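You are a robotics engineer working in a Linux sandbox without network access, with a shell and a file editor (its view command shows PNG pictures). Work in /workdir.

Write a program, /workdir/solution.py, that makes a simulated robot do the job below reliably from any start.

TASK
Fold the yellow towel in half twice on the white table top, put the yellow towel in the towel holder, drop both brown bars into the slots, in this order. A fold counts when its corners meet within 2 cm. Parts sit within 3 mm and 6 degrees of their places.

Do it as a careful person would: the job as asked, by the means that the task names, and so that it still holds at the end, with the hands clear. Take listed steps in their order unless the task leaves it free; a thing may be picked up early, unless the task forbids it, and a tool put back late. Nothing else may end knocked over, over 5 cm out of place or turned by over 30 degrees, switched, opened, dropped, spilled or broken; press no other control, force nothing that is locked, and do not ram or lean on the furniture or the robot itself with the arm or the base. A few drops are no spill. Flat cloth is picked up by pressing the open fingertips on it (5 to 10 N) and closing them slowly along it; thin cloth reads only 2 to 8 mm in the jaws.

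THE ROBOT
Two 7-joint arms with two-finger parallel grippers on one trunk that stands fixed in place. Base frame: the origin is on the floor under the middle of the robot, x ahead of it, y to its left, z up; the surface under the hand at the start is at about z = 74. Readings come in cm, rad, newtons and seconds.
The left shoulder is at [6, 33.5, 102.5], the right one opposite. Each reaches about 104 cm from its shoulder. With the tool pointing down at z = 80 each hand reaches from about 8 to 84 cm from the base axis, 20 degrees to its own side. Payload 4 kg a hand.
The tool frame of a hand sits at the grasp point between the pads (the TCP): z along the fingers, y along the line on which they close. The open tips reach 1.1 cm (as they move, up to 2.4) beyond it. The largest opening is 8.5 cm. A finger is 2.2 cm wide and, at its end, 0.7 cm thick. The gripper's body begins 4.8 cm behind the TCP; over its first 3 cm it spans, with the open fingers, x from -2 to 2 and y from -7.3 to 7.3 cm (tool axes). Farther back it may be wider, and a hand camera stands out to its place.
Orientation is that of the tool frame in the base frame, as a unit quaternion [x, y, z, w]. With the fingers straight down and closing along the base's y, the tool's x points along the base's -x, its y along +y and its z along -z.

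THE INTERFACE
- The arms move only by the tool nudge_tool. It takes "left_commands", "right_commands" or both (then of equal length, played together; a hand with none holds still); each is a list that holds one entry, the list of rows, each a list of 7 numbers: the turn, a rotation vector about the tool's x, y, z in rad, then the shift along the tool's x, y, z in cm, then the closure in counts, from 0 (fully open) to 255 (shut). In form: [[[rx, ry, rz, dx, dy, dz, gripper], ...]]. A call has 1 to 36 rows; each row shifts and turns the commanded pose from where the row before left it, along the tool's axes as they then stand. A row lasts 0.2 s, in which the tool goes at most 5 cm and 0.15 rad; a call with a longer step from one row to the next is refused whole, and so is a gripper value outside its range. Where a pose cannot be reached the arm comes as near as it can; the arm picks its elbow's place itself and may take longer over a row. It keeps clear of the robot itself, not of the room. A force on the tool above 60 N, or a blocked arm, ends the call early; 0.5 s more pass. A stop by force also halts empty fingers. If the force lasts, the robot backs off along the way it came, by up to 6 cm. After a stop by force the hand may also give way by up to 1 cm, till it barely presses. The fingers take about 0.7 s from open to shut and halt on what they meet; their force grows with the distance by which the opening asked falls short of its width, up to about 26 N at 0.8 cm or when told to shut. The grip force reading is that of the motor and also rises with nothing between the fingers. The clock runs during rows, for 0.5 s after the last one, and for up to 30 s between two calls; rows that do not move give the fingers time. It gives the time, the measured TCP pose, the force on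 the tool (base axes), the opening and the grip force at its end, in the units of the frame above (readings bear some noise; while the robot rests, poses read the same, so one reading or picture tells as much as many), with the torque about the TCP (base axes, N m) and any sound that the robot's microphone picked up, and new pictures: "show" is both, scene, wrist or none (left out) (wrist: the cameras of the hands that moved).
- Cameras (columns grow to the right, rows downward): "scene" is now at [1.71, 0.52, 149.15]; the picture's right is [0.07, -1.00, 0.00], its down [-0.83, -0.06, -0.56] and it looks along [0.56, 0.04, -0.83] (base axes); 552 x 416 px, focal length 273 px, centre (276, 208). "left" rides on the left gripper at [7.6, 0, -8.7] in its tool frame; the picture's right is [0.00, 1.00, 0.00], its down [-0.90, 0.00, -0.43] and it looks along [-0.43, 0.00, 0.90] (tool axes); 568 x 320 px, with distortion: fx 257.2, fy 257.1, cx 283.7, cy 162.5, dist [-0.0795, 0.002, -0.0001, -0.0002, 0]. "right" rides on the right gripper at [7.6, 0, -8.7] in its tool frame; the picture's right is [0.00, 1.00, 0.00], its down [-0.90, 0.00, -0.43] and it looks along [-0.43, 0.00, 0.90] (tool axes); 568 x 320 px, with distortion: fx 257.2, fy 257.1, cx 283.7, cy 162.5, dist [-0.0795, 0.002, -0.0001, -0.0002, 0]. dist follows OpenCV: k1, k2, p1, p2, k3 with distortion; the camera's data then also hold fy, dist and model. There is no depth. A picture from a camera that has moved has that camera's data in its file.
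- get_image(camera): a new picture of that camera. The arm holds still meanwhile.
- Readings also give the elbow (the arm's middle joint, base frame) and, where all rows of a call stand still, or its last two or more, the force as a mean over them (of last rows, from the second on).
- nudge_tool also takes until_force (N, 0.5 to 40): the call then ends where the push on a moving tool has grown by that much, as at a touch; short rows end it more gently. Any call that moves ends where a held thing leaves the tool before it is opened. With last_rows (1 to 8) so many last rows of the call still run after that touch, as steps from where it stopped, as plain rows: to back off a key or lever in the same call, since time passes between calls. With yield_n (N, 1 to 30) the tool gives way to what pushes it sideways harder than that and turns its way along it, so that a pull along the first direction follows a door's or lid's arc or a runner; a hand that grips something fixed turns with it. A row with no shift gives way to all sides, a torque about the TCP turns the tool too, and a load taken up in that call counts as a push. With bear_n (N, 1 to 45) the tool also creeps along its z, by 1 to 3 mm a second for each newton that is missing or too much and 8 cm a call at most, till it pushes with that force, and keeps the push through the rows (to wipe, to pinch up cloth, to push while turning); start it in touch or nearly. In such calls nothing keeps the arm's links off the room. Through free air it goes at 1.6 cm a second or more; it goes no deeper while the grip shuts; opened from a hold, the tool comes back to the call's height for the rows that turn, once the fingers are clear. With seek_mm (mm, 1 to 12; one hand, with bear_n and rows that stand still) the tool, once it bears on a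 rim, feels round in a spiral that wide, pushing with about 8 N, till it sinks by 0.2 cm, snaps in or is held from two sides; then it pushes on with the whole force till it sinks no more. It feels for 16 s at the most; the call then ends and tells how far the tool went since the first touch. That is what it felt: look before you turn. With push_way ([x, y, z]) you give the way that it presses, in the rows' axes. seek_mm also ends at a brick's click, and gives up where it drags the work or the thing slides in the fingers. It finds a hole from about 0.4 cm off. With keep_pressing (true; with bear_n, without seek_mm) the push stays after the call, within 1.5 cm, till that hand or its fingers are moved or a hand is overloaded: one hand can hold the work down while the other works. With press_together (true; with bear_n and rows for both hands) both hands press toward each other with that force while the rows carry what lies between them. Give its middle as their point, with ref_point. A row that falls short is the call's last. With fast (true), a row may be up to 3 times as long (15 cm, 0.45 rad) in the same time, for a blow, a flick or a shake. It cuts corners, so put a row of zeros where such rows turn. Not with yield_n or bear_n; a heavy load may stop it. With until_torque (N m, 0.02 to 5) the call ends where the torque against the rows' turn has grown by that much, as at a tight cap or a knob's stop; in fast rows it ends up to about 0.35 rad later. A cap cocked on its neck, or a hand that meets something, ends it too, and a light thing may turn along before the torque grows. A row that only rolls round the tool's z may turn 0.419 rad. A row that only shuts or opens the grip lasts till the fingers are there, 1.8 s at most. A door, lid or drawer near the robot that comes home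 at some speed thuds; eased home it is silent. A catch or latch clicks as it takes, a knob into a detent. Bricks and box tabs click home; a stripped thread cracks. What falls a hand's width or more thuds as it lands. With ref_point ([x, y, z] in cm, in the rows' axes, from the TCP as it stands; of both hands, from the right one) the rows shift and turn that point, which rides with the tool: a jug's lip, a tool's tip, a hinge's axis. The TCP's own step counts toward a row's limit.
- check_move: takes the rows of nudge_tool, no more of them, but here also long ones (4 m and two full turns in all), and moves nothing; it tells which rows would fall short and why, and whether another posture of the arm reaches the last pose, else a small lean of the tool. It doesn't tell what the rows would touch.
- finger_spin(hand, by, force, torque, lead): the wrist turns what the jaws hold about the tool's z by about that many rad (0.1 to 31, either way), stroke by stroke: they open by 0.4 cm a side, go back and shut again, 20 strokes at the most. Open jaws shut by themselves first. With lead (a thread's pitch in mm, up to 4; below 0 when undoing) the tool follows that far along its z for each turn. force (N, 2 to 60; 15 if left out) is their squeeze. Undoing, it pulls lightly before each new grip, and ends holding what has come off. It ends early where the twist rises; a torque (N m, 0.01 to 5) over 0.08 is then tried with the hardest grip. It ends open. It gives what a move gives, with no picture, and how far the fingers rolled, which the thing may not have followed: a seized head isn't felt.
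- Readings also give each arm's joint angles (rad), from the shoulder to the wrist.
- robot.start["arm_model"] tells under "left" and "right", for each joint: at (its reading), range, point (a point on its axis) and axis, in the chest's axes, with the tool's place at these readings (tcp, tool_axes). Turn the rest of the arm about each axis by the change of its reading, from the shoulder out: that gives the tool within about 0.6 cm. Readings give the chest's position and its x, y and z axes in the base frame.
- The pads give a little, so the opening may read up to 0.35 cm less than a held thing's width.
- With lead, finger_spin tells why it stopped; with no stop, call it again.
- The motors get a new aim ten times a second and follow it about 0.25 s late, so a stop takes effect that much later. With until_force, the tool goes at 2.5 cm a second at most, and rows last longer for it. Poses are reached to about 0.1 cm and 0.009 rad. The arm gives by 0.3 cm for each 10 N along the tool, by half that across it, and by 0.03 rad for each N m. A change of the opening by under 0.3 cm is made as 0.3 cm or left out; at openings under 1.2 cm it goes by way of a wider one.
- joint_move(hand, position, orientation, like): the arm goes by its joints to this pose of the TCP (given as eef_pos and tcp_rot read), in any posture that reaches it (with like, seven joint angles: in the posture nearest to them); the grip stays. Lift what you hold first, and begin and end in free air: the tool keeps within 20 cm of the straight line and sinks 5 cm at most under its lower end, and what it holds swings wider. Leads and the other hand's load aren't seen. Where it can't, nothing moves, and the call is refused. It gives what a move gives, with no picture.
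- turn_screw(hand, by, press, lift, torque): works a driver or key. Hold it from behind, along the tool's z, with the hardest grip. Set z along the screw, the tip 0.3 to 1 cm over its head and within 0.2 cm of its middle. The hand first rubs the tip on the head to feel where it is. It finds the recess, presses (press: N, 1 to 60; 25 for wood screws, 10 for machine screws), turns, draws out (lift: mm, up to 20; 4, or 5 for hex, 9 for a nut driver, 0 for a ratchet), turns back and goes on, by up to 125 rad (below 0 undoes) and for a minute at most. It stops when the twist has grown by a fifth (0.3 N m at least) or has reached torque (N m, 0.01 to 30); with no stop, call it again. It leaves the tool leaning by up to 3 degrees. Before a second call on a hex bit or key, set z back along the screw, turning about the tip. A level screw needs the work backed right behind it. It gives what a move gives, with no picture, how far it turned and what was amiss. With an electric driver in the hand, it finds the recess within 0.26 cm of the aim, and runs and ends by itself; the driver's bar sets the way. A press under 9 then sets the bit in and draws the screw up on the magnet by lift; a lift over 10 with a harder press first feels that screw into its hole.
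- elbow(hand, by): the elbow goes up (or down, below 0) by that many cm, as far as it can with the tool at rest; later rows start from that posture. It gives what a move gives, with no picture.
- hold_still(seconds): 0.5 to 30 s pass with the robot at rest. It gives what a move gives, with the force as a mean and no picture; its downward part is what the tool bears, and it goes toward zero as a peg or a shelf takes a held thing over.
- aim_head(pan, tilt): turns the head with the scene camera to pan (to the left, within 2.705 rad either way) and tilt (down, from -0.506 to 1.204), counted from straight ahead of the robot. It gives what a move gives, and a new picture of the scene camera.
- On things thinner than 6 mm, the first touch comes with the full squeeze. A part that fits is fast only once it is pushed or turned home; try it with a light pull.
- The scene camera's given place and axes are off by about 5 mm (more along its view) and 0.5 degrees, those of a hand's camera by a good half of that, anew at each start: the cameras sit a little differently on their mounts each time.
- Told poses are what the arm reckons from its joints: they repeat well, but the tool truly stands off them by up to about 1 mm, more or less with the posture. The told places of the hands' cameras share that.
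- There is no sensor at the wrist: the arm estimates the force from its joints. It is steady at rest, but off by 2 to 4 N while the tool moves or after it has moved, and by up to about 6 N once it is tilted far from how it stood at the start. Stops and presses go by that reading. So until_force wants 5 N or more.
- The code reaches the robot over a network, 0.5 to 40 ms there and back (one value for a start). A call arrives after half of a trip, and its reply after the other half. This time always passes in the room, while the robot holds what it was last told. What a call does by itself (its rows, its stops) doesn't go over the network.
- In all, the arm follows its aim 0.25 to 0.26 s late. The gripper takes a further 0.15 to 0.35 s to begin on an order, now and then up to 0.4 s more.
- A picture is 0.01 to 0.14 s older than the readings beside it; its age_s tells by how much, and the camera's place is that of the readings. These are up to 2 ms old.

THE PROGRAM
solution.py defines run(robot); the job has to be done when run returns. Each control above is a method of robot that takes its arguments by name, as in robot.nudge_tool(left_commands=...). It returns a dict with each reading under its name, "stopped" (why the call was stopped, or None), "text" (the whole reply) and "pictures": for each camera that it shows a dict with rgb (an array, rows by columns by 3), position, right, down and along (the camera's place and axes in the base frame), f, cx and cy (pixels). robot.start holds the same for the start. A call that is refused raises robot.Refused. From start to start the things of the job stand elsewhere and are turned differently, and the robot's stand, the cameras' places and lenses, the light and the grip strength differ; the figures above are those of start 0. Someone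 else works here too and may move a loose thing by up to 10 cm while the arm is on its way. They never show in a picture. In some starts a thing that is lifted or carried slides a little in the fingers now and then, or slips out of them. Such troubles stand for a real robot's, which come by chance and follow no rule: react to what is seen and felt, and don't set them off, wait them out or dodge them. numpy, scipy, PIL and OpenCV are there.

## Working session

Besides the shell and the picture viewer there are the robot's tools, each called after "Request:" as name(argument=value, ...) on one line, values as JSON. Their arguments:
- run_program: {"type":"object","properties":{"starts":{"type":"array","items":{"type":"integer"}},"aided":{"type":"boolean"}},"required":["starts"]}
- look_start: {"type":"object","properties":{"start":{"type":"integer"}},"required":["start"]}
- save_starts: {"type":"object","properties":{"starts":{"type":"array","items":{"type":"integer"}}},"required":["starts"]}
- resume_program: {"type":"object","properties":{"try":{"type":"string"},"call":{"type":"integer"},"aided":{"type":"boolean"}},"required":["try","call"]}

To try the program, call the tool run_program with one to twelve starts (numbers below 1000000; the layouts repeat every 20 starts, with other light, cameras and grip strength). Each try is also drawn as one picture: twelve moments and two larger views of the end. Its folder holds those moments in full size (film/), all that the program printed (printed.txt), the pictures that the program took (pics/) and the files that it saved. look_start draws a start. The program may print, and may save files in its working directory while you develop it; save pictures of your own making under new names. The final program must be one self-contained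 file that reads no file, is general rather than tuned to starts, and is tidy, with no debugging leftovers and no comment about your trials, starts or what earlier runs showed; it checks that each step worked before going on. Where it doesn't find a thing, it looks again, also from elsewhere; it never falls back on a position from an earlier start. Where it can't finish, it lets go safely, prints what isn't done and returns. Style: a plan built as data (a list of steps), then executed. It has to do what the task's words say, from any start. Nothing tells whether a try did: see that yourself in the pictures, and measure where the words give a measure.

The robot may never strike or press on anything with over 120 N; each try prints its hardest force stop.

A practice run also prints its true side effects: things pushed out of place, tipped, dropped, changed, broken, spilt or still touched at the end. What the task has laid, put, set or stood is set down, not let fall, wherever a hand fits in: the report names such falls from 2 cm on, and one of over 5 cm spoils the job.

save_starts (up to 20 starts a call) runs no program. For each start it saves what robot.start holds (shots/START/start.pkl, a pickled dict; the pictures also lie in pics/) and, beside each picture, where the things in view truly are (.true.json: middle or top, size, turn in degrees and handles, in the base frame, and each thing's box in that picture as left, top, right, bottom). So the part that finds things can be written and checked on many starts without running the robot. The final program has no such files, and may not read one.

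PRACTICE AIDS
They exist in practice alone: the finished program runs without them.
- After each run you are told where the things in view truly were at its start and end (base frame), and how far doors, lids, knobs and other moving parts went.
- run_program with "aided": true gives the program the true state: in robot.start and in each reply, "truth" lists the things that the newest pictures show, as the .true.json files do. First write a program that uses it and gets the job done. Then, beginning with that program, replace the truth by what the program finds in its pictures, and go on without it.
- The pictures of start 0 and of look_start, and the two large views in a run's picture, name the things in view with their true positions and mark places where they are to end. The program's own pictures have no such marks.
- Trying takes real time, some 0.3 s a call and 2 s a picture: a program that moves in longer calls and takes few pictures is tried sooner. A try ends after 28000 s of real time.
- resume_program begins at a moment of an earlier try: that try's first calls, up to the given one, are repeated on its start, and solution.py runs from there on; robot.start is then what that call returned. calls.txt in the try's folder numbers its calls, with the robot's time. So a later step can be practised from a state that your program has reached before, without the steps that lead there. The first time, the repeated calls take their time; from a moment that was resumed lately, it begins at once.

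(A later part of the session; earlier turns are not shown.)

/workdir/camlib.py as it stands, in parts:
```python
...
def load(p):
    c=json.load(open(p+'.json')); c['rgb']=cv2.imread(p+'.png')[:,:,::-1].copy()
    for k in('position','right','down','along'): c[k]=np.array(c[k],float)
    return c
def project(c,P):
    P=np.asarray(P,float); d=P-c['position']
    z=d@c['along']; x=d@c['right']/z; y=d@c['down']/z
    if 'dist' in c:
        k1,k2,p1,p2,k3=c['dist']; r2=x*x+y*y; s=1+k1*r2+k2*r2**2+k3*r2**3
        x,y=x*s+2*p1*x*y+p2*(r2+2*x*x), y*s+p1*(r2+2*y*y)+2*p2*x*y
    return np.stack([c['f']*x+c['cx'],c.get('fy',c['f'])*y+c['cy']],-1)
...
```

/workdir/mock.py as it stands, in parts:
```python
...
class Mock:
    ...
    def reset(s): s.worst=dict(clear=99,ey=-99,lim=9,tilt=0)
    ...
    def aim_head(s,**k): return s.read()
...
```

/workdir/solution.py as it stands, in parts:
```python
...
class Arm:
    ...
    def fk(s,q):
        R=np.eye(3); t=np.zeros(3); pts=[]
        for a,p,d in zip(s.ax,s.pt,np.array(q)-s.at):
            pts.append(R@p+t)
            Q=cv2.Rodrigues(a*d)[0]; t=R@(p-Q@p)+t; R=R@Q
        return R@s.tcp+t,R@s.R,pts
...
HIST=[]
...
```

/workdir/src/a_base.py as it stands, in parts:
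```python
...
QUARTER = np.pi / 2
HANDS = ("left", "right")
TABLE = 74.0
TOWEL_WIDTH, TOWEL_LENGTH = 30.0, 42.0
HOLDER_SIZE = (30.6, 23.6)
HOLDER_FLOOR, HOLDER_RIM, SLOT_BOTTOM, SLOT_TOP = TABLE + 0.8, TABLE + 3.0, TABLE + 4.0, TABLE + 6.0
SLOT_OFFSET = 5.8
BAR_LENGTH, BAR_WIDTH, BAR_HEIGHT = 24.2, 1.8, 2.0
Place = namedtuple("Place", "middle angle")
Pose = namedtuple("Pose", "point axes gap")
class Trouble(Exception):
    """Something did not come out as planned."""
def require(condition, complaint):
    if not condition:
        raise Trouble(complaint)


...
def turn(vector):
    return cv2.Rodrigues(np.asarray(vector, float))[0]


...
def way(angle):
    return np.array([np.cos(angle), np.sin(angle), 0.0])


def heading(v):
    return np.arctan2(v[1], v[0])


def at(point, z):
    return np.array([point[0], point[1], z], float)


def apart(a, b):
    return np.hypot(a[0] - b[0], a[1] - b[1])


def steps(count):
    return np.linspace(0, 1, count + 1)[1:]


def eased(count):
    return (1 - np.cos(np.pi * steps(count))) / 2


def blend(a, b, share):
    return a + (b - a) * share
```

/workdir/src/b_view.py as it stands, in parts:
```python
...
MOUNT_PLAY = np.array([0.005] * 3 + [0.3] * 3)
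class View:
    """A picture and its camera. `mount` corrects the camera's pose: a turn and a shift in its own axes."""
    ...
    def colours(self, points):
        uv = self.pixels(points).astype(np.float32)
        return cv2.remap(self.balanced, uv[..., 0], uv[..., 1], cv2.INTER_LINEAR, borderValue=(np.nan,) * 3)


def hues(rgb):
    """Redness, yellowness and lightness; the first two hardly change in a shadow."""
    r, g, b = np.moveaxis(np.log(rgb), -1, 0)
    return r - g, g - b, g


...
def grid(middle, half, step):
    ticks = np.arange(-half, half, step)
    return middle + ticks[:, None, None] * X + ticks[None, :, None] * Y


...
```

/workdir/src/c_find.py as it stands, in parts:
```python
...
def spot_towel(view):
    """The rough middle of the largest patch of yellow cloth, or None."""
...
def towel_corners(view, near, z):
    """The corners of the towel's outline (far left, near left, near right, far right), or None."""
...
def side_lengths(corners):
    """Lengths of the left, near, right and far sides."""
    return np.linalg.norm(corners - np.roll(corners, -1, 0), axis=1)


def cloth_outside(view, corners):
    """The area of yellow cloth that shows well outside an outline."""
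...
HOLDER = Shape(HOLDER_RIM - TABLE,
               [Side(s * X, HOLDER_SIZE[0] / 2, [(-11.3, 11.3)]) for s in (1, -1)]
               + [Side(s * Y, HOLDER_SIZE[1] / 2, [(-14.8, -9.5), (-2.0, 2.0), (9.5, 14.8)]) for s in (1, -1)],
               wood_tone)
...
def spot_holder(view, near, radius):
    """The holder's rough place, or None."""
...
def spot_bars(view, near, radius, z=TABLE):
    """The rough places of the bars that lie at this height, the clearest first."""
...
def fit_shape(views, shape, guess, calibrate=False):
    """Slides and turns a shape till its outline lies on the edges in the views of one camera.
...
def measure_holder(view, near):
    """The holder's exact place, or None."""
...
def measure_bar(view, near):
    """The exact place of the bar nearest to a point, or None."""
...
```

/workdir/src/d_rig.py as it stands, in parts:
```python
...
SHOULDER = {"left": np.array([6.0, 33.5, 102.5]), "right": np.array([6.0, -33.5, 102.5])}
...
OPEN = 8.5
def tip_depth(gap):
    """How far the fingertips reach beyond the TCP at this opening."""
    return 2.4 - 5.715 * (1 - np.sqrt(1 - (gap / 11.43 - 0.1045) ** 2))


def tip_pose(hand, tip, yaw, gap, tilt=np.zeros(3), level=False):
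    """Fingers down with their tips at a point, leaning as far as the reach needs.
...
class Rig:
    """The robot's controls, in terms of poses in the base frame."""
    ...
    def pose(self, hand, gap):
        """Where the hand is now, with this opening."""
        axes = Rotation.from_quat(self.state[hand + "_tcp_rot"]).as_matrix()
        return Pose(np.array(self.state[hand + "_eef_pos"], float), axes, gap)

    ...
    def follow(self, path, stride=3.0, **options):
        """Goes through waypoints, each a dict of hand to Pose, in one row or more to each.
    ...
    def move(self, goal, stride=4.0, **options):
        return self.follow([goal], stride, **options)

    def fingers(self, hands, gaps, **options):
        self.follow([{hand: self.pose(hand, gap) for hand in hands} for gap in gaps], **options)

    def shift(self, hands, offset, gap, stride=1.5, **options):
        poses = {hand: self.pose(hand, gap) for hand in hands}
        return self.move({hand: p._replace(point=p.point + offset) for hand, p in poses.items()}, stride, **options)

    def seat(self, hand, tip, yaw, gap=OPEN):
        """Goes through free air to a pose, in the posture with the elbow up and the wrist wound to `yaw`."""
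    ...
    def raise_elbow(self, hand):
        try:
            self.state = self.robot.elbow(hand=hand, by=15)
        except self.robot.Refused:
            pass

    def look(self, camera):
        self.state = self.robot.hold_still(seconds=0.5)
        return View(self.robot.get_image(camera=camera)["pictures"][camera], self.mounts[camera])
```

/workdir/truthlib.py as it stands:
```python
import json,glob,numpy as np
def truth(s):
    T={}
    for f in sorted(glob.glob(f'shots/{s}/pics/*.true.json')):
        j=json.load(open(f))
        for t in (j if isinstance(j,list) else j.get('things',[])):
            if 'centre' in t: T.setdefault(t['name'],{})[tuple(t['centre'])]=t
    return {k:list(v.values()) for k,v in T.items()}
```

```bash
cd /workdir && cat > src/e_job.py <<'EOF'

# ---------------------------------------------------------------- what is known of the table

class Job:
    """The robot and the latest knowledge of where things are."""

    def __init__(self, robot):
        self.rig = Rig(robot)
        self.holder = None      # Place
        self.towel = None       # its middle
        self.bench = None       # free spot on the table that both hands reach
        self.flaws = []

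    def near_holder(self, dx, dy, z):
        return at(self.holder.middle + turn(Z * self.holder.angle) @ [dx, dy, 0], z)

    def park_right(self):
        self.rig.seat("right", np.array([36.0, -58.0, 100.0]), -QUARTER)

    def scene_views(self):
        """The scene camera's picture, then more of them with the arms out of the way and the head turned."""
        yield self.rig.look("scene")
        self.park_right()
        self.rig.seat("left", np.array([38.0, 24.0, 112.0]), QUARTER)
        for pan in (0.0, 0.45, -0.45):
            self.rig.robot.aim_head(pan=pan, tilt=1.0)
            yield self.rig.look("scene")
        self.rig.robot.aim_head(pan=0.0, tilt=1.0)

    def search(self, spot, name):
        for view in self.scene_views():
            found = spot(view)
            if found is not None:
                return found
        raise Trouble(f"the {name} was not found")

    def search_holder(self):
        self.holder = self.search(lambda view: spot_holder(view, (50, 25), 25), "holder")

    def let_go(self):
        """Lowers what the hands hold, opens them and lifts them clear."""
        rig = self.rig
        holding = [hand for hand in HANDS if 0.12 < rig.gap(hand) < BAR_WIDTH + 0.4]
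        if holding:
            rig.shift(holding, Z * (TABLE + 0.6 - min(rig.tip(hand)[2] for hand in holding)), 0, 1.0, until_force=7)
            rig.fingers(holding, [2.5, 4.0])
        for hand in HANDS:
            if rig.tip(hand)[2] < TABLE + 17:
                rig.fingers([hand], [4.0])
                rig.shift([hand], Z * (TABLE + 18 - rig.tip(hand)[2]), 4.0)


def survey(job):
    """Finds the holder and the towel, and calibrates the left camera on the holder."""
    rig = job.rig
    job.search_holder()
    job.towel = job.search(spot_towel, "towel")
    job.bench = job.near_holder(np.clip(50 - job.holder.middle[0], -1.5, 7), -30.5, TABLE)
    rig.seat("right", at(job.towel - [10, 30, 0], TABLE + 21), -np.pi)
    views = []
    for dx, dy, height, yaw in CALIBRATION_LOOKS:
        tip = job.near_holder(dx, dy, TABLE + height)
        if views:
            rig.move({"left": tip_pose("left", tip, np.radians(yaw), OPEN)})
        else:
            rig.seat("left", tip, np.radians(yaw))
        views.append(rig.look("left"))
    places = [measure_holder(view, job.holder.middle) for view in views]
    last = next((place for place in places[::-1] if place), None)
    views = [view for view, place in zip(views, places) if place and apart(place.middle, last.middle) < 2.5]
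    require(len(views) >= len(places) - 1, "the holder did not show in the same place in all looks")
    job.holder, mount, _ = fit_shape(views, HOLDER, last, calibrate=True)
    require((abs(mount) < 5 * MOUNT_PLAY).all(), "the looks at the holder do not agree")
    rig.mounts["left"] = mount


CALIBRATION_LOOKS = [(-6, -3, 19, 0), (-10, -18, 17, 70), (0, -6, 15, 90), (9, -18, 17, 110), (7, -3, 19, 180), (8, -28, 21, 180)]


# ---------------------------------------------------------------- the towel

class Grip(namedtuple("Grip", "span yaws")):
    """Both hands on one line across the towel, `span` to either side of its middle, jaws square to the line."""

    def tips(self, line):
        return {hand: line.middle + side * self.span * way(line.angle) for hand, side in zip(HANDS, (1, -1))}

    def poses(self, line, z, gap=0.0, tilts=(0, 0), toward=X, level=False):
        return {hand: tip_pose(hand, at(tip, z), line.angle + yaw, gap, np.cross(Z, toward) * np.radians(tilt), level)
                for (hand, tip), yaw, tilt in zip(self.tips(line).items(), self.yaws, tilts)}


Lay = namedtuple("Lay", "length hang lead drag tilts_first tilts_last")

WIDE_GRIP = Grip(13.1, (np.pi, -np.pi))
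NARROW_GRIP = Grip(8.7, (np.pi, 0.0))
FIRST_LAY = Lay(TOWEL_LENGTH / 2, 19.1, 4.5, 3.5, (0, 0), (10, 10))
SECOND_LAY = Lay(TOWEL_WIDTH / 2, 13.1, 4.5, 3.5, (0, 0), (10, 10))
HOLDER_LAY = Lay(TOWEL_WIDTH / 2, 11.25, 3.5, 1.0, (15, 38), (0, 20))
CLOTH_PRESS = 7


def measure_towel(job, depth, z):
    """The towel's corners, seen from above; `depth` is about its size along x."""
    rig = job.rig
    for attempt in range(4):
        if attempt == 2:
            job.towel = job.search(spot_towel, "towel")
        rig.seat("left", at(job.towel + X * (depth / 2 - 6 + 2 * attempt), TABLE + 20 + 2 * attempt), np.pi)
        view = rig.look("left")
        corners = towel_corners(view, job.towel, z)
        if corners is not None:
            was, job.towel = job.towel, corners.mean(0)
            if apart(was, job.towel) < 4:
                return corners
    raise Trouble("the towel's outline was not seen")


def hover(job, poses, corners):
    job.rig.move(poses)
    require(cloth_outside(job.rig.look("left"), corners) < 12, "the towel has been moved")


def require_cloth(rig):
    require(all(rig.gap(hand) > 0.1 for hand in HANDS), "a hand does not hold the towel")


def pinch(job, grip, line, corners, gap):
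    """Presses the open fingertips on the cloth to either side of a line and shuts them along it."""
    rig = job.rig
    hover(job, grip.poses(line, TABLE + 10, gap, level=True), corners)
    rig.move(grip.poses(line, TABLE + 1, gap, level=True), 2.0)
    rig.fingers(HANDS, [gap] * 8, bear_n=CLOTH_PRESS)
    rig.fingers(HANDS, [*blend(gap, 1.0, steps(5)), 0], bear_n=CLOTH_PRESS)
    require_cloth(rig)


def pinch_spine(job, grip, line, corners, reach):
    """Pinches the folded edge: one fingertip rests on the cloth at `line`, the other sweeps the edge up to it."""
    rig = job.rig
    inward = way(line.angle + QUARTER)
    upright = grip.poses(line, TABLE, level=True)

    def poses(z, gap):
        result = {}
        for hand, tip in grip.tips(line).items():
            axes = turn(np.cross(inward, Z) * np.arcsin(0.25 / (gap + 0.7))) @ upright[hand].axes
            jaws = axes[:, 1] * np.sign(axes[:, 1] @ inward)
            result[hand] = Pose(at(tip, z) - jaws * gap / 2 - axes[:, 2] * tip_depth(gap), axes, gap)
        return result

    hover(job, poses(TABLE + 10, reach), corners)
    rig.move(poses(TABLE + 1.3, reach), 2.0)
    rig.fingers(HANDS, [reach] * 8, bear_n=CLOTH_PRESS)
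    offsets = {hand: rig.pose(hand, None).point - pose.point for hand, pose in poses(TABLE, reach).items()}
    gaps = list(np.linspace(reach, 1.3, 12))
    # The fingers lag a row behind their orders, so each row's pose is that for the opening before.
    rig.follow([{hand: Pose(p.point + offsets[hand], p.axes, order) for hand, p in poses(TABLE, gap).items()}
                for gap, order in zip(gaps + [1.0] * 3, gaps[1:] + [0] * 4)], bear_n=CLOTH_PRESS)
    require_cloth(rig)


def lift(rig, grip, line, height):
    """Lifts the pinched towel till it hangs free; returns the line that the fingertips are on."""
    rig.follow([grip.poses(line, TABLE + 0.2 + height * share) for share in steps(10)])
    require_cloth(rig)
    return Place(at(line.middle, TABLE + 0.2 + height), line.angle)


def lay_path(lay, goal, toward):
    """Fingertip places that land the hanging towel's hem, unroll the rest from there and pull it straight."""
    low = 0.75
    runs = np.cumsum([0, lay.lead, 1.05 * (lay.hang - 0.8 - low), lay.drag])
    heights = [lay.hang + 2.2, lay.hang - 0.8, low, low]
    start = goal + toward * (lay.hang - lay.length / 2 - runs[-1])
    return [(start + toward * run + Z * np.interp(run, runs, heights), run / runs[-1])
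            for run in np.unique(np.r_[np.linspace(0, runs[-1], int(runs[-1] / 0.9)), runs].round(3))]


def swing(rig, grip, line, goal, tilts_from, tilts_to, toward):
    """Carries the hanging towel, at its height, to another line."""
    z = line.middle[2]
    rig.follow([grip.poses(Place(blend(line.middle, goal.middle, s), blend(line.angle, goal.angle, s)), z,
                           tilts=blend(np.array(tilts_from), np.array(tilts_to), s), toward=toward) for s in eased(18)])
    require_cloth(rig)
    return Place(at(goal.middle, z), goal.angle)


def lay_down(rig, grip, line, lay, path, toward):
    first, last = np.array(lay.tilts_first), np.array(lay.tilts_last)
    lead_in = [(blend(line.middle, path[0][0], share), 0) for share in steps(4)]
    rig.follow([grip.poses(Place(point, line.angle), point[2], tilts=blend(first, last, share ** 2), toward=toward)
                for point, share in lead_in + path])
    rig.fingers(HANDS, [1.9, 3.8])
    rig.shift(HANDS, Z * 10, 3.8)


def fold(job, grip, line, lay, goal, toward):
    """Lifts the towel by its pinched middle, so that the halves hang together, and lays them down."""
    path = lay_path(lay, goal, toward)
    line = lift(job.rig, grip, line, lay.hang + 4.7)
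    job.towel = goal
    line = swing(job.rig, grip, line, Place(path[0][0], heading(toward) + QUARTER), (0, 0), lay.tilts_first, toward)
    lay_down(job.rig, grip, line, lay, path, toward)


def fold_once(job):
    job.rig.seat("right", at(job.towel - [10, 30, 0], TABLE + 21), -np.pi)
    corners = measure_towel(job, TOWEL_WIDTH, TABLE + 0.2)
    far_left, near_left, near_right, far_right = corners
    line = Place(corners.mean(0), heading(far_left - near_left + far_right - near_right))
    pinch(job, WIDE_GRIP, line, corners, 4.6)
    fold(job, WIDE_GRIP, line, FIRST_LAY, job.bench, X)


def stand_right_aside(job):
    job.rig.seat("right", at(job.towel - [8, 26, 0], TABLE + 20), 0.0)


def fold_twice(job):
    stand_right_aside(job)
    corners = measure_towel(job, TOWEL_LENGTH / 2, TABLE + 0.3)
    _, near_left, near_right, _ = corners
    angle = heading(near_left - near_right) - QUARTER
    line = Place((near_left + near_right) / 2 + way(angle) * side_lengths(corners)[::2].mean() / 2, angle)
    pinch(job, NARROW_GRIP, line, corners, 4.9)
    fold(job, NARROW_GRIP, line, SECOND_LAY, job.bench + Y * 1.5, -Y)


def stow_towel(job):
    rig, grip, lay = job.rig, NARROW_GRIP, HOLDER_LAY
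    stand_right_aside(job)
    corners = measure_towel(job, TOWEL_LENGTH / 2, TABLE + 0.6)
    _, _, near_right, far_right = corners
    angle = heading(far_right - near_right)
    line = Place((near_right + far_right) / 2 + way(angle + QUARTER) * 4.3, angle)
    pinch_spine(job, grip, line, corners, 5.2)
    line = lift(rig, grip, Place(line.middle - way(angle + QUARTER) * 0.5, angle), 18.8)
    halfway = Place(blend(line.middle, job.holder.middle, 0.6), job.holder.angle)
    line = swing(rig, grip, line, halfway, (0, 0), lay.tilts_first, -Y)
    rig.raise_elbow("left")
    for _ in range(3):
        toward = way(job.holder.angle - QUARTER)
        path = lay_path(lay, job.near_holder(0, 1, HOLDER_FLOOR), toward)
        line = swing(rig, grip, line, Place(path[0][0], job.holder.angle), lay.tilts_first, lay.tilts_first, toward)
        was, job.holder = job.holder, measure_holder(rig.look("left"), job.holder.middle) or job.holder
        if apart(was.middle, job.holder.middle) < 0.8:
            break
    job.towel = job.holder.middle
    lay_down(rig, grip, line, lay, path, toward)


def check_stowed(job):
    job.park_right()
    view = look_at_holder(job)
    corners = np.array([job.near_holder(x * HOLDER_SIZE[0] / 2, y * HOLDER_SIZE[1] / 2, HOLDER_RIM)
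                        for x, y in ((1, 1), (-1, 1), (-1, -1), (1, -1))])
    require(cloth_outside(view, corners) < 12, "the towel is not in the holder")


def look_at_holder(job):
    for attempt in range(3):
        if attempt == 2:
            job.search_holder()
        job.rig.seat("left", job.near_holder(0, -6 - 3 * attempt, TABLE + 18 + 3 * attempt), job.holder.angle + QUARTER)
        view = job.rig.look("left")
        place = measure_holder(view, job.holder.middle)
        if place:
            job.holder = place
            return view
    raise Trouble("the holder's outline was not seen")


# ---------------------------------------------------------------- the bars

BAR_OPENING = 4.2
BAR_GRIP_HEIGHT = 0.4       # of the fingertips over the bar's underside
OFF_MIDDLE = 4.5            # held so far toward the camera, a bar shows both its ends


def bar_pose(hand, bar, offset, rise, gap):
    """The hand across a bar, `offset` from its middle toward the camera and `rise` over the height of the grip."""
    yaw = bar.angle % np.pi - (np.pi if hand == "right" else 0)
    return {hand: tip_pose(hand, bar.middle - way(yaw) * offset + Z * (BAR_GRIP_HEIGHT + rise), yaw, gap, level=True)}


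def require_bar(rig, hand):
    require(abs(rig.gap(hand) - BAR_WIDTH) < 0.45, "the bar is not in the fingers")


def settle(rig, goal):
    """Goes to a pose and takes out what error is left."""
    rig.move(goal, 2.0)
    rig.move(goal)


def take_bar(job, hand, bar, offset):
    """Picks up the bar that lies about here; returns how far from its middle the fingers hold it."""
    rig = job.rig
    yaw = bar.angle % np.pi - (np.pi if hand == "right" else 0)
    rig.seat(hand, bar.middle - way(yaw) * OFF_MIDDLE + Z * 16, yaw, BAR_OPENING)
    for _ in range(4):
        rig.move(bar_pose(hand, bar, OFF_MIDDLE, 9, BAR_OPENING))
        was, bar = bar, measure_bar(rig.look(hand), bar.middle)
        require(bar, "the bar is not where it was seen")
        if apart(was.middle, bar.middle) < 1.0:
            break
    settle(rig, bar_pose(hand, bar, offset, 3, BAR_OPENING))
    require(not rig.move(bar_pose(hand, bar, offset, 0, BAR_OPENING), 0.5, until_force=10), "the fingers met something")
    rig.fingers([hand], [3.0, 2.2, 0])
    require_bar(rig, hand)
    held = (rig.tip(hand) - bar.middle) @ rig.pose(hand, None).axes[:, 0]
    rig.shift([hand], Z * 3.2, 0)
    require_bar(rig, hand)
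    return held


def hand_over(job, bar):
    """The right hand sets a bar down where the left one reaches it, lying along the slots."""
    rig = job.rig
    take_bar(job, "right", bar, 0)
    goal = Place(at((job.bench[0], min(job.bench[1], job.holder.middle[1] - 30)), TABLE), QUARTER)
    rig.move(bar_pose("right", goal, 0, 3.2, 0), 2.0)
    require_bar(rig, "right")
    rig.move(bar_pose("right", goal, 0, 0.05, 0), 0.4, until_force=7)
    rig.fingers(["right"], [2.5, BAR_OPENING])
    rig.shift(["right"], Z * 14, BAR_OPENING, 2.5)
    job.park_right()
    return goal


def slot_bar(job, side):
    rig = job.rig

    def loose_bar(view):
        bars = [bar for bar in spot_bars(view, job.bench - Y * 22, 40) if bar.middle[1] < job.holder.middle[1] - 13]
        return max(bars, key=lambda bar: bar.middle[1], default=None)

    def slot():
        return Place(job.near_holder(side * SLOT_OFFSET, 0, SLOT_BOTTOM), job.holder.angle + QUARTER)

    bar = job.search(loose_bar, "bar")
    if apart(bar.middle, SHOULDER["left"]) > 62:
        bar = hand_over(job, bar)
    held = take_bar(job, "left", bar, OFF_MIDDLE)
    rig.look("left")
    over = SLOT_TOP - SLOT_BOTTOM + 0.6
    rig.shift(["left"], Z * (SLOT_TOP + 1.5 - rig.tip("left")[2]), 0)
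    for _ in range(4):
        settle(rig, bar_pose("left", slot(), held, over, 0))
        require_bar(rig, "left")
        was, job.holder = job.holder, measure_holder(rig.look("left"), job.holder.middle)
        if not job.holder:
            job.holder = was
        if apart(was.middle, job.holder.middle) < 0.04:
            break
    settle(rig, bar_pose("left", slot(), held, over - 0.3, 0))
    rig.look("left")
    rig.move(bar_pose("left", slot(), held, 0.1, 0), 0.2, until_force=5)
    rig.look("left")
    if rig.tip("left")[2] > SLOT_BOTTOM + BAR_GRIP_HEIGHT + 0.8:
        rig.fingers(["left"], [0] * 3, bear_n=8, seek_mm=4)
        rig.look("left")
    rig.fingers(["left"], [2.5, BAR_OPENING])
    rig.shift(["left"], Z * 10, BAR_OPENING)
    look_at_holder(job)

EOF
cat > src/f_plan.py <<'EOF'

# ---------------------------------------------------------------- the plan

Step = namedtuple("Step", "name action arguments tries")

PLAN = [
    Step("find the towel and the holder", survey, (), 3),
    Step("fold the towel in half", fold_once, (), 3),
    Step("fold the towel in half again", fold_twice, (), 3),
    Step("put the towel in the holder", stow_towel, (), 3),
    Step("see that the towel is in the holder", check_stowed, (), 1),
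    Step("set a bar into the far slots", slot_bar, (1,), 4),
    Step("set a bar into the near slots", slot_bar, (-1,), 4),
]


def attempt(job, step):
    for _ in range(step.tries):
        try:
            step.action(job, *step.arguments)
            return True
        except (Trouble, job.rig.robot.Refused) as trouble:
            print(f"{step.name}: {trouble}")
        try:
            job.let_go()
        except (Trouble, job.rig.robot.Refused) as trouble:
            print(f"letting go: {trouble}")
    return False


def run(robot):
    job = Job(robot)
    for index, step in enumerate(PLAN):
        if not attempt(job, step):
            print("Not done:", "; ".join(later.name for later in PLAN[index:]))
            return
    print("Done." if not job.flaws else "Done, but " + "; ".join(job.flaws))
EOF
cat > src/z_dbg.py <<'EOF'

# ---- debug wrapper
import pickle, sys, traceback
LOG=open('log.txt','w'); HIST=[]; TR={}; NP=[0]; TAG=['']
def log(*a): print(*a,file=LOG,flush=True)
def f2(v,n=2): return str(np.round(np.array(v,float),n).tolist()).replace(' ','')
class Spy:
    def __init__(s,r): s.r=r; s.start=r.start; s.Refused=r.Refused; s.n=0; s.note(r.start)
    def note(s,r):
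        if r.get('pictures') and r.get('truth'):
            seen={}
            for t in r['truth']:
                if 'centre' in t: seen.setdefault(t['name'],{})[tuple(t['centre'])]=t
            TR.update({k:list(v.values()) for k,v in seen.items()})
    def __getattr__(s,name):
        def call(**k):
            r=getattr(s.r,name)(**k); s.n+=1; s.note(r)
            HIST.append(dict(n=s.n,tag=TAG[0],name=name,kw={a:b for a,b in k.items()},r={a:b for a,b in r.items() if a!='pictures'},pic={c:{a:b for a,b in p.items() if a!='rgb'} for c,p in (r.get('pictures') or {}).items()}))
            if r.get('stopped'): log('   #%d STOP'%s.n,r['stopped'][:110])
            for l in r.get('text','').split('\n'):
                if 'out of reach' in l: log('   #%d'%s.n,l[:150])
            return r
        return call
def wrap(name,after):
    f=globals()[name]
    def g(*a,**k):
        r=f(*a,**k)
        try: after(r,*a,**k)
        except Exception as e: log('   dbg error',name,repr(e))
        return r
    globals()[name]=g
def spread():
    c=np.array(TR['yellow towel'][0]['own_corners']); return c,np.linalg.norm(c[:,None]-c[None],axis=2)
def _towel(r,job,*a):
    c,d=spread(); o=np.array(TR['yellow towel'][0]['corners'])
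    log(' #%d towel'%SPY.n,'sides',f2(side_lengths(r),1),'mid-err',f2((r.mean(0)-o.mean(0))[:2],1),'own',f2(c[[3,2,1]]-c[0],1),'F1 %.1f %.1f M %.1f'%(d[0,3],d[1,2],d.max()),'top',TR['yellow towel'][0]['top_z'])
def _holder(r,view,near):
    t=TR['towel holder'][0]
    log(' #%d holder'%SPY.n,None if r is None else (f2((r.middle-t['centre'])[:2]),'%.2f'%np.degrees(r.angle),t['yaw']))
def _bar(r,view,near):
    if r is None: return log(' #%d bar None'%SPY.n)
    t=min(TR['holder bar'],key=lambda t:apart(t['centre'],r.middle))
    log(' #%d bar'%SPY.n,f2((r.middle-t['centre'])[:2]),'%.1f'%((np.degrees(r.angle)-t['yaw']+90)%180-90))
def _cloth(r,rig): log('   #%d gaps'%SPY.n,rig.gap('left'),rig.gap('right'))
def _stowed(r,job):
    c,d=spread(); log(' #%d stowed M %.1f'%(SPY.n,d.max()),'mid',f2((np.array(TR['yellow towel'][0]['centre'])-TR['towel holder'][0]['centre'])[:2],1),'top',TR['yellow towel'][0]['top_z'])
def _look(r,job):
    H=np.array(TR['towel holder'][0]['centre']); log(' #%d bars'%SPY.n,[(f2(np.array(t['centre'])-at(H,0),1),t['yaw'],t['tilt']) for t in TR.get('holder bar',[]) if apart(t['centre'],H)<25])
wrap('measure_towel',_towel); wrap('measure_holder',_holder); wrap('measure_bar',_bar); wrap('require_cloth',_cloth); wrap('look_at_holder',_look)
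_run=run; _attempt=attempt
def attempt(job,step):
    TAG[0]=step.name; log('#%d t=%.0f'%(SPY.n,job.rig.state['t']),step.name); ok=_attempt(job,step)
    if step.action is survey and ok: m=job.rig.mounts['left']; log('  mount',f2(np.degrees(m[:3])),f2(m[3:])); _holder(job.holder,0,0)
    if step.action is check_stowed and 'yellow towel' in TR: _stowed(0,job)
    pickle.dump(HIST,open('hist.pkl','wb')); return ok
_print=print
def print(*a): log('  PRINT',*a); _print(*a)
def run(robot):
    global SPY
    SPY=Spy(robot)
    try: _run(SPY)
    except Exception: log(traceback.format_exc()); raise
    finally: pickle.dump(HIST,open('hist.pkl','wb'))
EOF
cat > build.sh <<'EOF'
#!/bin/bash
cd /workdir; cat src/a_base.py src/b_view.py src/c_find.py src/d_rig.py src/e_job.py src/f_plan.py > final.py
if [ "$1" = final ]; then cp final.py solution.py; else cat final.py src/z_dbg.py $1 > solution.py; fi
EOF
chmod +x build.sh; ./build.sh
cat > mock2.py <<'EOF'
"""kinematic mock with a flat-colour renderer"""
import pickle,sys,copy,numpy as np,cv2
from scipy.spatial.transform import Rotation as Rot
from mock import Mock
from truthlib import truth
from camlib import project
Z=np.array([0,0,1.])
def D(a): return np.array([np.cos(a),np.sin(a),0])
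def box(c,a,sx,sy,z0,z1):
    u,v=D(a)*sx/2,D(a+np.pi/2)*sy/2; c=np.array([c[0],c[1],0]); q=[c+u+v,c-u+v,c-u-v,c+u-v]
    return [[p+Z*z1 for p in q]]+[[q[i]+Z*z0,q[i-1]+Z*z0,q[i-1]+Z*z1,q[i]+Z*z1] for i in range(4)]
class Mock2(Mock):
    def __init__(s,n):
        T=truth(n); s.H=[np.array(T['towel holder'][0]['centre']),0.]; s.tw=np.array(T['yellow towel'][0]['own_corners']); s.folds=0
        s.bars=[[np.array(b['centre']),np.radians(b['yaw'])] for b in T['holder bar']]; s.held={}; s.cloth=False; s.hooks=[]; s.calls=0
        super().__init__(n); s.cams=s.start['pictures']; s.low=99
    def tip(s,h): p,R,_=s.A[h].fk(s.q[h]); return p+2.4*R[:,2],R
    def read(s):
        s.calls+=1
        for f in s.hooks: f(s)
        r=super().read(); r['pictures']={}
        for h in s.A:
            t,R=s.tip(h)
            if h in s.held:
                k,o,da=s.held[h]; s.bars[k]=[t+R@o,np.arctan2(R[1,0],R[0,0])+da]
                if s.g[h]>2: del s.held[h]
            elif s.g[h]<1:
                for k,(c,a) in enumerate(s.bars):
                    l=R.T@(c-t)
                    if abs(l[0])<11 and abs(l[1])<1.2 and abs(l[2])<1.3: l[1]=0; s.held[h]=(k,l,0)
            if h in s.held: r[h+'_finger_gap']=1.7
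        tl,tr=s.tip('left')[0],s.tip('right')[0]
        if max(s.g.values())<1 and not s.held and tl[2]<77: s.cloth=True
        if s.cloth and min(s.g.values())>1.5:
            s.cloth=False; s.folds+=1; u=(tl-tr)*[1,1,0]; u/=np.linalg.norm(u); d=np.cross(u,Z); m=(tl+tr)/2
            hang,L,W=[(19.1,21,29.5),(13.1,15,21),(11.25,15,21)][min(s.folds,3)-1]; c=m-d*(hang-L/2); c[2]=74.2+0.8*(s.folds>2)
            s.tw=np.array([c+a*u*W/2+b*d*L/2 for a,b in((1,1),(1,-1),(-1,-1),(-1,1))])
        for h in s.A:
            if h not in s.held and not s.cloth and s.g[h]<1: r[h+'_finger_gap']=0.0
        r['truth']=[dict(name='yellow towel',centre=s.tw.mean(0).tolist(),corners=s.tw.tolist(),own_corners=s.tw.tolist(),top_z=0),dict(name='towel holder',centre=s.H[0].tolist(),yaw=np.degrees(s.H[1]))]+[dict(name='holder bar',centre=c.tolist(),yaw=round(np.degrees(a),1),tilt=0) for c,a in s.bars]
        return r
    def get_image(s,camera):
        r=s.read(); c={k:(np.array(v,float) if k in('position','right','down','along') else v) for k,v in s.cams[camera].items()}
        if camera!='scene':
            p,R,_=s.A[camera].fk(s.q[camera]); c.update(position=p+R@[7.6,0,-8.7],right=R@[0,1,0],down=R@[-.9028,0,-.43],along=R@[-.43,0,.9028])
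        im=np.full(c['rgb'].shape,170,np.uint8); H,a=s.H; F=[(f,(150,127,94)) for f in box(H,a,30.6,23.6,74,74.8)]
        if not s.cloth: F.append((list(s.tw),(188,154,55)))
        G=[]
        for k in(1,-1):
            G+=box(H+D(a)*14.9*k,a,.8,23.6,74,77)+box(H+D(a+np.pi/2)*11.4*k,a,30.6,.8,74,77)
            for x in(-6.9,-4.7,4.7,6.9): G+=box(H+D(a+np.pi/2)*11.4*k+D(a)*x,a,1.2,.8,77,80)
        F+=[(f,(150,127,94)) for f in G]
        for m,b in s.bars: F+=[(f,(90,68,58)) for f in box(m,b,21.6,1.8,m[2]-1,m[2]+1)+box(m,b,24.2,.8,m[2]-1,m[2]+1)]
        for f,col in F:
            P=np.vstack([np.linspace(f[i-1],f[i],12) for i in range(4)]); d=P-c['position']; z=d@c['along']
            P=P[(z>1)&(np.linalg.norm(d,axis=1)<2.1*z)]
            if len(P)>2: cv2.fillPoly(im,[np.int32(np.round(project(c,P)*16))],col,cv2.LINE_8,4)
        c['rgb']=np.uint8(np.clip(cv2.GaussianBlur(im,(0,0),0.7)+np.random.normal(0,2,im.shape),0,255)); r['pictures']={camera:c}; return r
if __name__=='__main__':
    import solution as S
    for n in map(int,sys.argv[1:]):
        M=Mock2(n); out=[]; att=S.attempt
        def A(job,step):
            ok=att(job,step); w=M.worst
            if w['clear']<12 or w['ey']>M.H[0][1]+8 or w['lim']<0.15 or w['tilt']>40: out.append('%s[c%.0f ey%.0f %s:%.1f t%.0f]'%(step.action.__name__,w['clear'],w['ey']-M.H[0][1],w.get('joint'),w['lim'],w['tilt']))
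            M.reset(); return ok
        S.attempt=A; S.run(M); S.attempt=att
        print(n,M.H[0][:2],'t',round(M.t),'calls',M.calls,[np.round(c-M.H[0],2).tolist() for c,a in M.bars],*out,flush=True)
EOF
time python3 mock2.py 5; cat log.txt
```

```text
Traceback (most recent call last):
  File "/workdir/solution.py", line 953, in run
    try: _run(SPY)
         ~~~~^^^^^
  File "/workdir/solution.py", line 889, in run
    if not attempt(job, step):
           ~~~~~~~^^^^^^^^^^^
  File "/workdir/mock2.py", line 64, in A
    ok=att(job,step); w=M.worst
  File "/workdir/solution.py", line 944, in attempt
    TAG[0]=step.name; log('#%d t=%.0f'%(SPY.n,job.rig.state['t']),step.name); ok=_attempt(job,step)
                      ~~~^^^^^^^^^^^^^^^^^^^^^^^^^^^^^^^^^^^^^^^^^^^^^^^^^^^
  File "/workdir/solution.py", line 897, in log
    def log(*a): print(*a,file=LOG,flush=True)
                 ~~~~~^^^^^^^^^^^^^^^^^^^^^^^^
TypeError: print() got an unexpected keyword argument 'file'

During handling of the above exception, another exception occurred:

Traceback (most recent call last):
  File "/workdir/mock2.py", line 67, in <module>
    S.attempt=A; S.run(M); S.attempt=att
                 ~~~~~^^^
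  File "/workdir/solution.py", line 954, in run
    except Exception: log(traceback.format_exc()); raise
                      ~~~^^^^^^^^^^^^^^^^^^^^^^^^
  File "/workdir/solution.py", line 897, in log
    def log(*a): print(*a,file=LOG,flush=True)
                 ~~~~~^^^^^^^^^^^^^^^^^^^^^^^^
TypeError: print() got an unexpected keyword argument 'file'

real	0m0.486s
user	0m0.535s
sys	0m0.067s
```

```bash
cd /workdir && sed -i 's/^def log(\*a): print(\*a,file=LOG,flush=True)/def log(*a): _print(*a,file=LOG,flush=True)/' src/z_dbg.py && ./build.sh && time python3 mock2.py 5; cat log.txt; wc -l final.py
```

```text
#0 t=0 find the towel and the holder
Traceback (most recent call last):
  File "/workdir/solution.py", line 953, in run
    try: _run(SPY)
         ~~~~^^^^^
  File "/workdir/solution.py", line 889, in run
    if not attempt(job, step):
           ~~~~~~~^^^^^^^^^^^
  File "/workdir/mock2.py", line 64, in A
    ok=att(job,step); w=M.worst
  File "/workdir/solution.py", line 944, in attempt
    TAG[0]=step.name; log('#%d t=%.0f'%(SPY.n,job.rig.state['t']),step.name); ok=_attempt(job,step)
                                                                                 ~~~~~~~~^^^^^^^^^^
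  File "/workdir/solution.py", line 875, in attempt
    step.action(job, *step.arguments)
    ~~~~~~~~~~~^^^^^^^^^^^^^^^^^^^^^^
  File "/workdir/solution.py", line 544, in survey
    job.search_holder()
    ~~~~~~~~~~~~~~~~~^^
  File "/workdir/solution.py", line 526, in search_holder
    self.holder = self.search(lambda view: spot_holder(view, (50, 25), 25), "holder")
                  ~~~~~~~~~~~^^^^^^^^^^^^^^^^^^^^^^^^^^^^^^^^^^^^^^^^^^^^^^^^^^^^^^^^
  File "/workdir/solution.py", line 519, in search
    for view in self.scene_views():
                ~~~~~~~~~~~~~~~~^^
  File "/workdir/solution.py", line 510, in scene_views
    yield self.rig.look("scene")
          ~~~~~~~~~~~~~^^^^^^^^^
  File "/workdir/solution.py", line 487, in look
    return View(self.robot.get_image(camera=camera)["pictures"][camera], self.mounts[camera])
                ~~~~~~~~~~~~~~~~~~~~^^^^^^^^^^^^^^^
  File "/workdir/solution.py", line 909, in call
    r=getattr(s.r,name)(**k); s.n+=1; s.note(r)
  File "/workdir/mock2.py", line 43, in get_image
    r=s.read(); c={k:(np.array(v,float) if k in('position','right','down','along') else v) for k,v in s.cams[camera].items()}
                                                                                                      ~~~~~~^^^^^^^^
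KeyError: 'scene'

892 final.pyTraceback (most recent call last):
  File "/workdir/mock2.py", line 67, in <module>
    S.attempt=A; S.run(M); S.attempt=att
                 ~~~~~^^^
  File "/workdir/solution.py", line 953, in run
    try: _run(SPY)
         ~~~~^^^^^
  File "/workdir/solution.py", line 889, in run
    if not attempt(job, step):
           ~~~~~~~^^^^^^^^^^^
  File "/workdir/mock2.py", line 64, in A
    ok=att(job,step); w=M.worst
  File "/workdir/solution.py", line 944, in attempt
    TAG[0]=step.name; log('#%d t=%.0f'%(SPY.n,job.rig.state['t']),step.name); ok=_attempt(job,step)
                                                                                 ~~~~~~~~^^^^^^^^^^
  File "/workdir/solution.py", line 875, in attempt
    step.action(job, *step.arguments)
    ~~~~~~~~~~~^^^^^^^^^^^^^^^^^^^^^^
  File "/workdir/solution.py", line 544, in survey
    job.search_holder()
    ~~~~~~~~~~~~~~~~~^^
  File "/workdir/solution.py", line 526, in search_holder
    self.holder = self.search(lambda view: spot_holder(view, (50, 25), 25), "holder")
                  ~~~~~~~~~~~^^^^^^^^^^^^^^^^^^^^^^^^^^^^^^^^^^^^^^^^^^^^^^^^^^^^^^^^
  File "/workdir/solution.py", line 519, in search
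    for view in self.scene_views():
                ~~~~~~~~~~~~~~~~^^
  File "/workdir/solution.py", line 510, in scene_views
    yield self.rig.look("scene")
          ~~~~~~~~~~~~~^^^^^^^^^
  File "/workdir/solution.py", line 487, in look
    return View(self.robot.get_image(camera=camera)["pictures"][camera], self.mounts[camera])
                ~~~~~~~~~~~~~~~~~~~~^^^^^^^^^^^^^^^
  File "/workdir/solution.py", line 909, in call
    r=getattr(s.r,name)(**k); s.n+=1; s.note(r)
  File "/workdir/mock2.py", line 43, in get_image
    r=s.read(); c={k:(np.array(v,float) if k in('position','right','down','along') else v) for k,v in s.cams[camera].items()}
                                                                                                      ~~~~~~^^^^^^^^
KeyError: 'scene'

real	0m0.376s
user	0m0.540s
sys	0m0.036s
```

```bash
cd /workdir && sed -i "s|super().__init__(n); s.cams=s.start\['pictures'\]|super().__init__(n); s.cams=pickle.load(open(f'/workdir/shots/{n}/start.pkl','rb'))['pictures']|" mock2.py && time python3 mock2.py 5 2>&1 | tail -4; cut -c1-200 log.txt | tail -60
```

```text
fold the towel in half: the towel's outline was not seen
fold the towel in half: the towel's outline was not seen
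Not done: fold the towel in half; fold the towel in half again; put the towel in the holder; see that the towel is in the holder; set a bar into the far slots; set a bar into the near slots
5 [49.  40.5] t 61 calls 69 [[-6.7, -60.8, -2.0], [5.1, -67.9, -2.0]]
#0 t=0 find the towel and the holder
 #23 holder ('[0.01,0.03]', '0.25', np.float64(0.0))
 #23 holder ('[-0.04,-0.03]', '-0.10', np.float64(0.0))
 #23 holder ('[0.02,-0.01]', '0.01', np.float64(0.0))
 #23 holder ('[0.03,-0.07]', '0.07', np.float64(0.0))
 #23 holder ('[0.01,0.0]', '0.05', np.float64(0.0))
 #23 holder ('[-0.02,-0.06]', '-0.03', np.float64(0.0))
  mount [0.11,-0.05,0.04] [0.03,0.06,0.11]
 #23 holder ('[0.0,-0.03]', '-0.00', np.float64(0.0))
#23 t=16 fold the towel in half
  PRINT fold the towel in half: the towel's outline was not seen
  PRINT fold the towel in half: the towel's outline was not seen
  PRINT fold the towel in half: the towel's outline was not seen
  PRINT Not done: fold the towel in half; fold the towel in half again; put the towel in the holder; see that the towel is in the holder; set a bar into the far slots; set a bar into the near slots
real	0m2.678s
user	0m3.072s
sys	0m0.161s
```

```bash
cd /workdir && cat > t1.py <<'EOF'
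exec(open('final.py').read())
from camlib import load
from truthlib import truth
v=View(load('runs/011_start5/pics/003_left'))
near=np.array([50,3.5,74]); step=0.15
points = grid(at(near, 74.2), 38, step)
rgb = v.colours(points); print(rgb.shape)
red, yellow, _ = hues(cv2.blur(rgb, (3, 3)))
print(np.isnan(red).mean(), np.isnan(rgb).mean())
print(towel_corners(v,near,74.2))
EOF
python3 t1.py
```

```text
(507, 507, 3)
0.9998482779547868 0.4923535979521414
None
```

```bash
cd /workdir && sed -i 's/hues(cv2.blur(rgb, (3, 3)))/hues(cv2.GaussianBlur(rgb, (3, 3), 0))/' src/c_find.py && ./build.sh && cat > t1.py <<'EOF'
exec(open('final.py').read())
from camlib import load
from truthlib import truth
import pickle,os
np.set_printoptions(precision=1,suppress=True,linewidth=200)
for s in range(20):
    r=pickle.load(open(f'shots/{s}/start.pkl','rb')); T=truth(s); v=View(r['pictures']['scene']); tw=T['yellow towel'][0]
    h=spot_holder(v,(50,25),25); H=at(T['towel holder'][0]['centre'],74); B=spot_bars(v,H-Y*52,40)
    o=''
    if os.path.exists(f'runs/011_start{s}/pics/003_left.png'):
        c=towel_corners(View(load(f'runs/011_start{s}/pics/003_left')),np.array(tw['centre']),74.2)
        o=None if c is None else (c-tw['own_corners'])[:,:2].ravel()
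    print(s,(spot_towel(v)-tw['centre'])[:2],(h.middle-H)[:2],round(np.degrees(h.angle)),[round(min(apart(b.middle,t['centre']) for t in T['holder bar']),1).item() for b in B],o)
EOF
python3 t1.py;  time python3 mock2.py 5 2>&1 | tail -4; cut -c1-200 log.txt | tail -52
```

```text
0 [ 0.9 -0.2] [-0.5 -0.5] 0 [1.4, 0.8] [-0.2  0.3  1.1  0.1  1.3  0.6  0.3  0.9]
1 [-0.2  1.8] [-0.5  2. ] 3 [1.6, 1.5] [ 0.1  0.   0.7 -0.2  0.4 -0.8  0.6 -0.7]
2 [1.2 0.3] [0.5 0. ] 0 [0.7, 0.6] 
3 [-0.9  0.8] [-1.  0.] 3 [0.5, 0.6] [-0.3  0.3  0.3  0.5 -0.  -0.1  0.1  0.1]
4 [1.1 0.1] [0.5 0. ] 0 [1.0, 1.5] 
5 [-0.6  1. ] [0.  0.5] -3 [1.5, 1.3] [-0.6 -0.3  0.4 -0.3  0.1 -0.5  0.1  0. ]
6 [ 1.6 -1. ] [ 0.5 -1. ] -3 [1.4, 1.5] [-0.5 -0.   0.6 -0.   0.6  0.5  0.   0.8]
7 [0.3 0.6] [1.  0.5] -3 [1.1, 1.8] None
8 [-0.5 -1. ] [-1. -1.] 3 [0.7, 1.1] 
9 [-0.4  0.7] [-0.5  1. ] 3 [0.9, 1.1] 
10 [-1.2 -0.4] [-0.5  0.5] 3 [0.4, 1.0] [-0.6 -0.1  0.3  0.1  0.1  0.1 -0.3  0.4]
11 [-1.2 -1.4] [-1.  -1.5] -3 [1.7, 2.0] [-0.3  0.2  0.7 -0.   0.9  0.1  0.3  0.4]
12 [-1.6 -0.3] [-2. -1.] -3 [1.7, 2.2] [-0.3  0.3  1.   0.3  1.3  0.9  0.5  1.2]
13 [-0.4 -1.2] [ 0.  -1.5] -3 [0.8, 0.9] 
14 [ 0.  -0.2] [-0.5  0. ] 3 [0.6, 0.9] 
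15 [-0.1 -0.3] [-1.   0.5] 0 [1.2, 0.4] [-0.1  1.9  0.8  0.1  0.8  0.6 -0.   0.9]
16 [-0.3  0. ] [-0.5 -0.5] 0 [0.6, 0.7] 
17 [-0.4  0.4] [0. 0.] 3 [0.7, 0.8] 
18 [1.2 0.5] [1. 0.] -3 [0.9, 0.8] 
19 [-1.   1.4] [-0.5  1.5] -3 [1.7, 1.8] [-0.3  0.1  0.1  0.2 -0.4 -0.9  0.3 -0.5]
Done.
5 [49.  40.5] t 219 calls 179 [[5.79, 0.02, 2.49], [-5.81, -0.04, 2.49]] fold_twice[c10 ey-2 r7:-1.0 t20] stow_towel[c12 ey3 r7:-0.9 t46] check_stowed[c15 ey4 r7:-0.9 t20] slot_bar[c25 ey5 r7:-0.3 t31] slot_bar[c25 ey4 r7:-0.3 t28]
#0 t=0 find the towel and the holder
 #23 holder ('[0.0,0.03]', '0.22', np.float64(0.0))
 #23 holder ('[-0.04,-0.03]', '-0.09', np.float64(0.0))
 #23 holder ('[0.02,-0.01]', '-0.01', np.float64(0.0))
 #23 holder ('[0.03,-0.07]', '0.10', np.float64(0.0))
 #23 holder ('[0.01,0.0]', '0.05', np.float64(0.0))
 #23 holder ('[-0.01,-0.05]', '-0.04', np.float64(0.0))
  mount [0.1,-0.05,0.04] [0.03,0.05,0.11]
 #23 holder ('[0.0,-0.03]', '-0.01', np.float64(0.0))
#23 t=16 fold the towel in half
 #27 towel sides [29.2,41.6,29.4,41.5] mid-err [0.1,0.0] own [[-0.1,-41.7,0.0],[-29.4,-41.4,0.0],[-29.3,0.0,0.0]] F1 41.7 41.4 M 50.9 top 0
   #33 gaps 0.4 0.4
   #34 gaps 0.4 0.4
   #35 gaps 0.4 0.4
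#38 t=47 fold the towel in half again
 #44 towel sides [21.2,29.6,21.2,29.6] mid-err [0.0,0.0] own [[0.0,-29.5,0.0],[-21.0,-29.5,0.0],[-21.0,-0.0,0.0]] F1 29.5 29.5 M 36.2 top 0
   #50 gaps 0.4 0.4
   #51 gaps 0.4 0.4
   #52 gaps 0.4 0.4
#55 t=78 put the towel in the holder
 #61 towel sides [21.0,15.0,21.0,14.8] mid-err [0.1,-0.0] own [[-21.0,-0.0,0.0],[-21.0,15.0,0.0],[-0.0,15.0,0.0]] F1 21.0 21.0 M 25.8 top 0
   #67 gaps 0.4 0.4
   #68 gaps 0.4 0.4
   #69 gaps 0.4 0.4
   #71 gaps 0.4 0.4
 #73 holder ('[-0.03,0.11]', '-0.13', np.float64(0.0))
#76 t=112 see that the towel is in the holder
 #82 holder ('[0.01,0.0]', '-0.10', np.float64(0.0))
 #82 bars []
 #82 stowed M 25.8 mid [0.0,1.0] top 0
#82 t=120 set a bar into the far slots
 #89 bar [-0.01,0.0] -0.1
 #105 bar [-0.01,0.01] -0.1
 #117 holder ('[-0.01,0.03]', '-0.06', np.float64(0.0))
 #130 holder ('[-0.01,0.01]', '0.00', np.float64(0.0))
 #130 bars [('[5.8,0.0,79.5]', np.float64(-90.1), 0)]
#130 t=169 set a bar into the near slots
 #137 bar [-0.1,-0.03] -0.0
 #153 bar [-0.0,0.05] -0.1
 #165 holder None
 #178 holder ('[-0.0,-0.0]', '0.03', np.float64(0.0))
 #178 bars [('[5.8,0.0,79.5]', np.float64(-90.1), 0), ('[-5.8,-0.0,79.5]', np.float64(-90.0), 0)]
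  PRINT Done.
real	0m5.281s
user	0m5.726s
sys	0m0.116s
```

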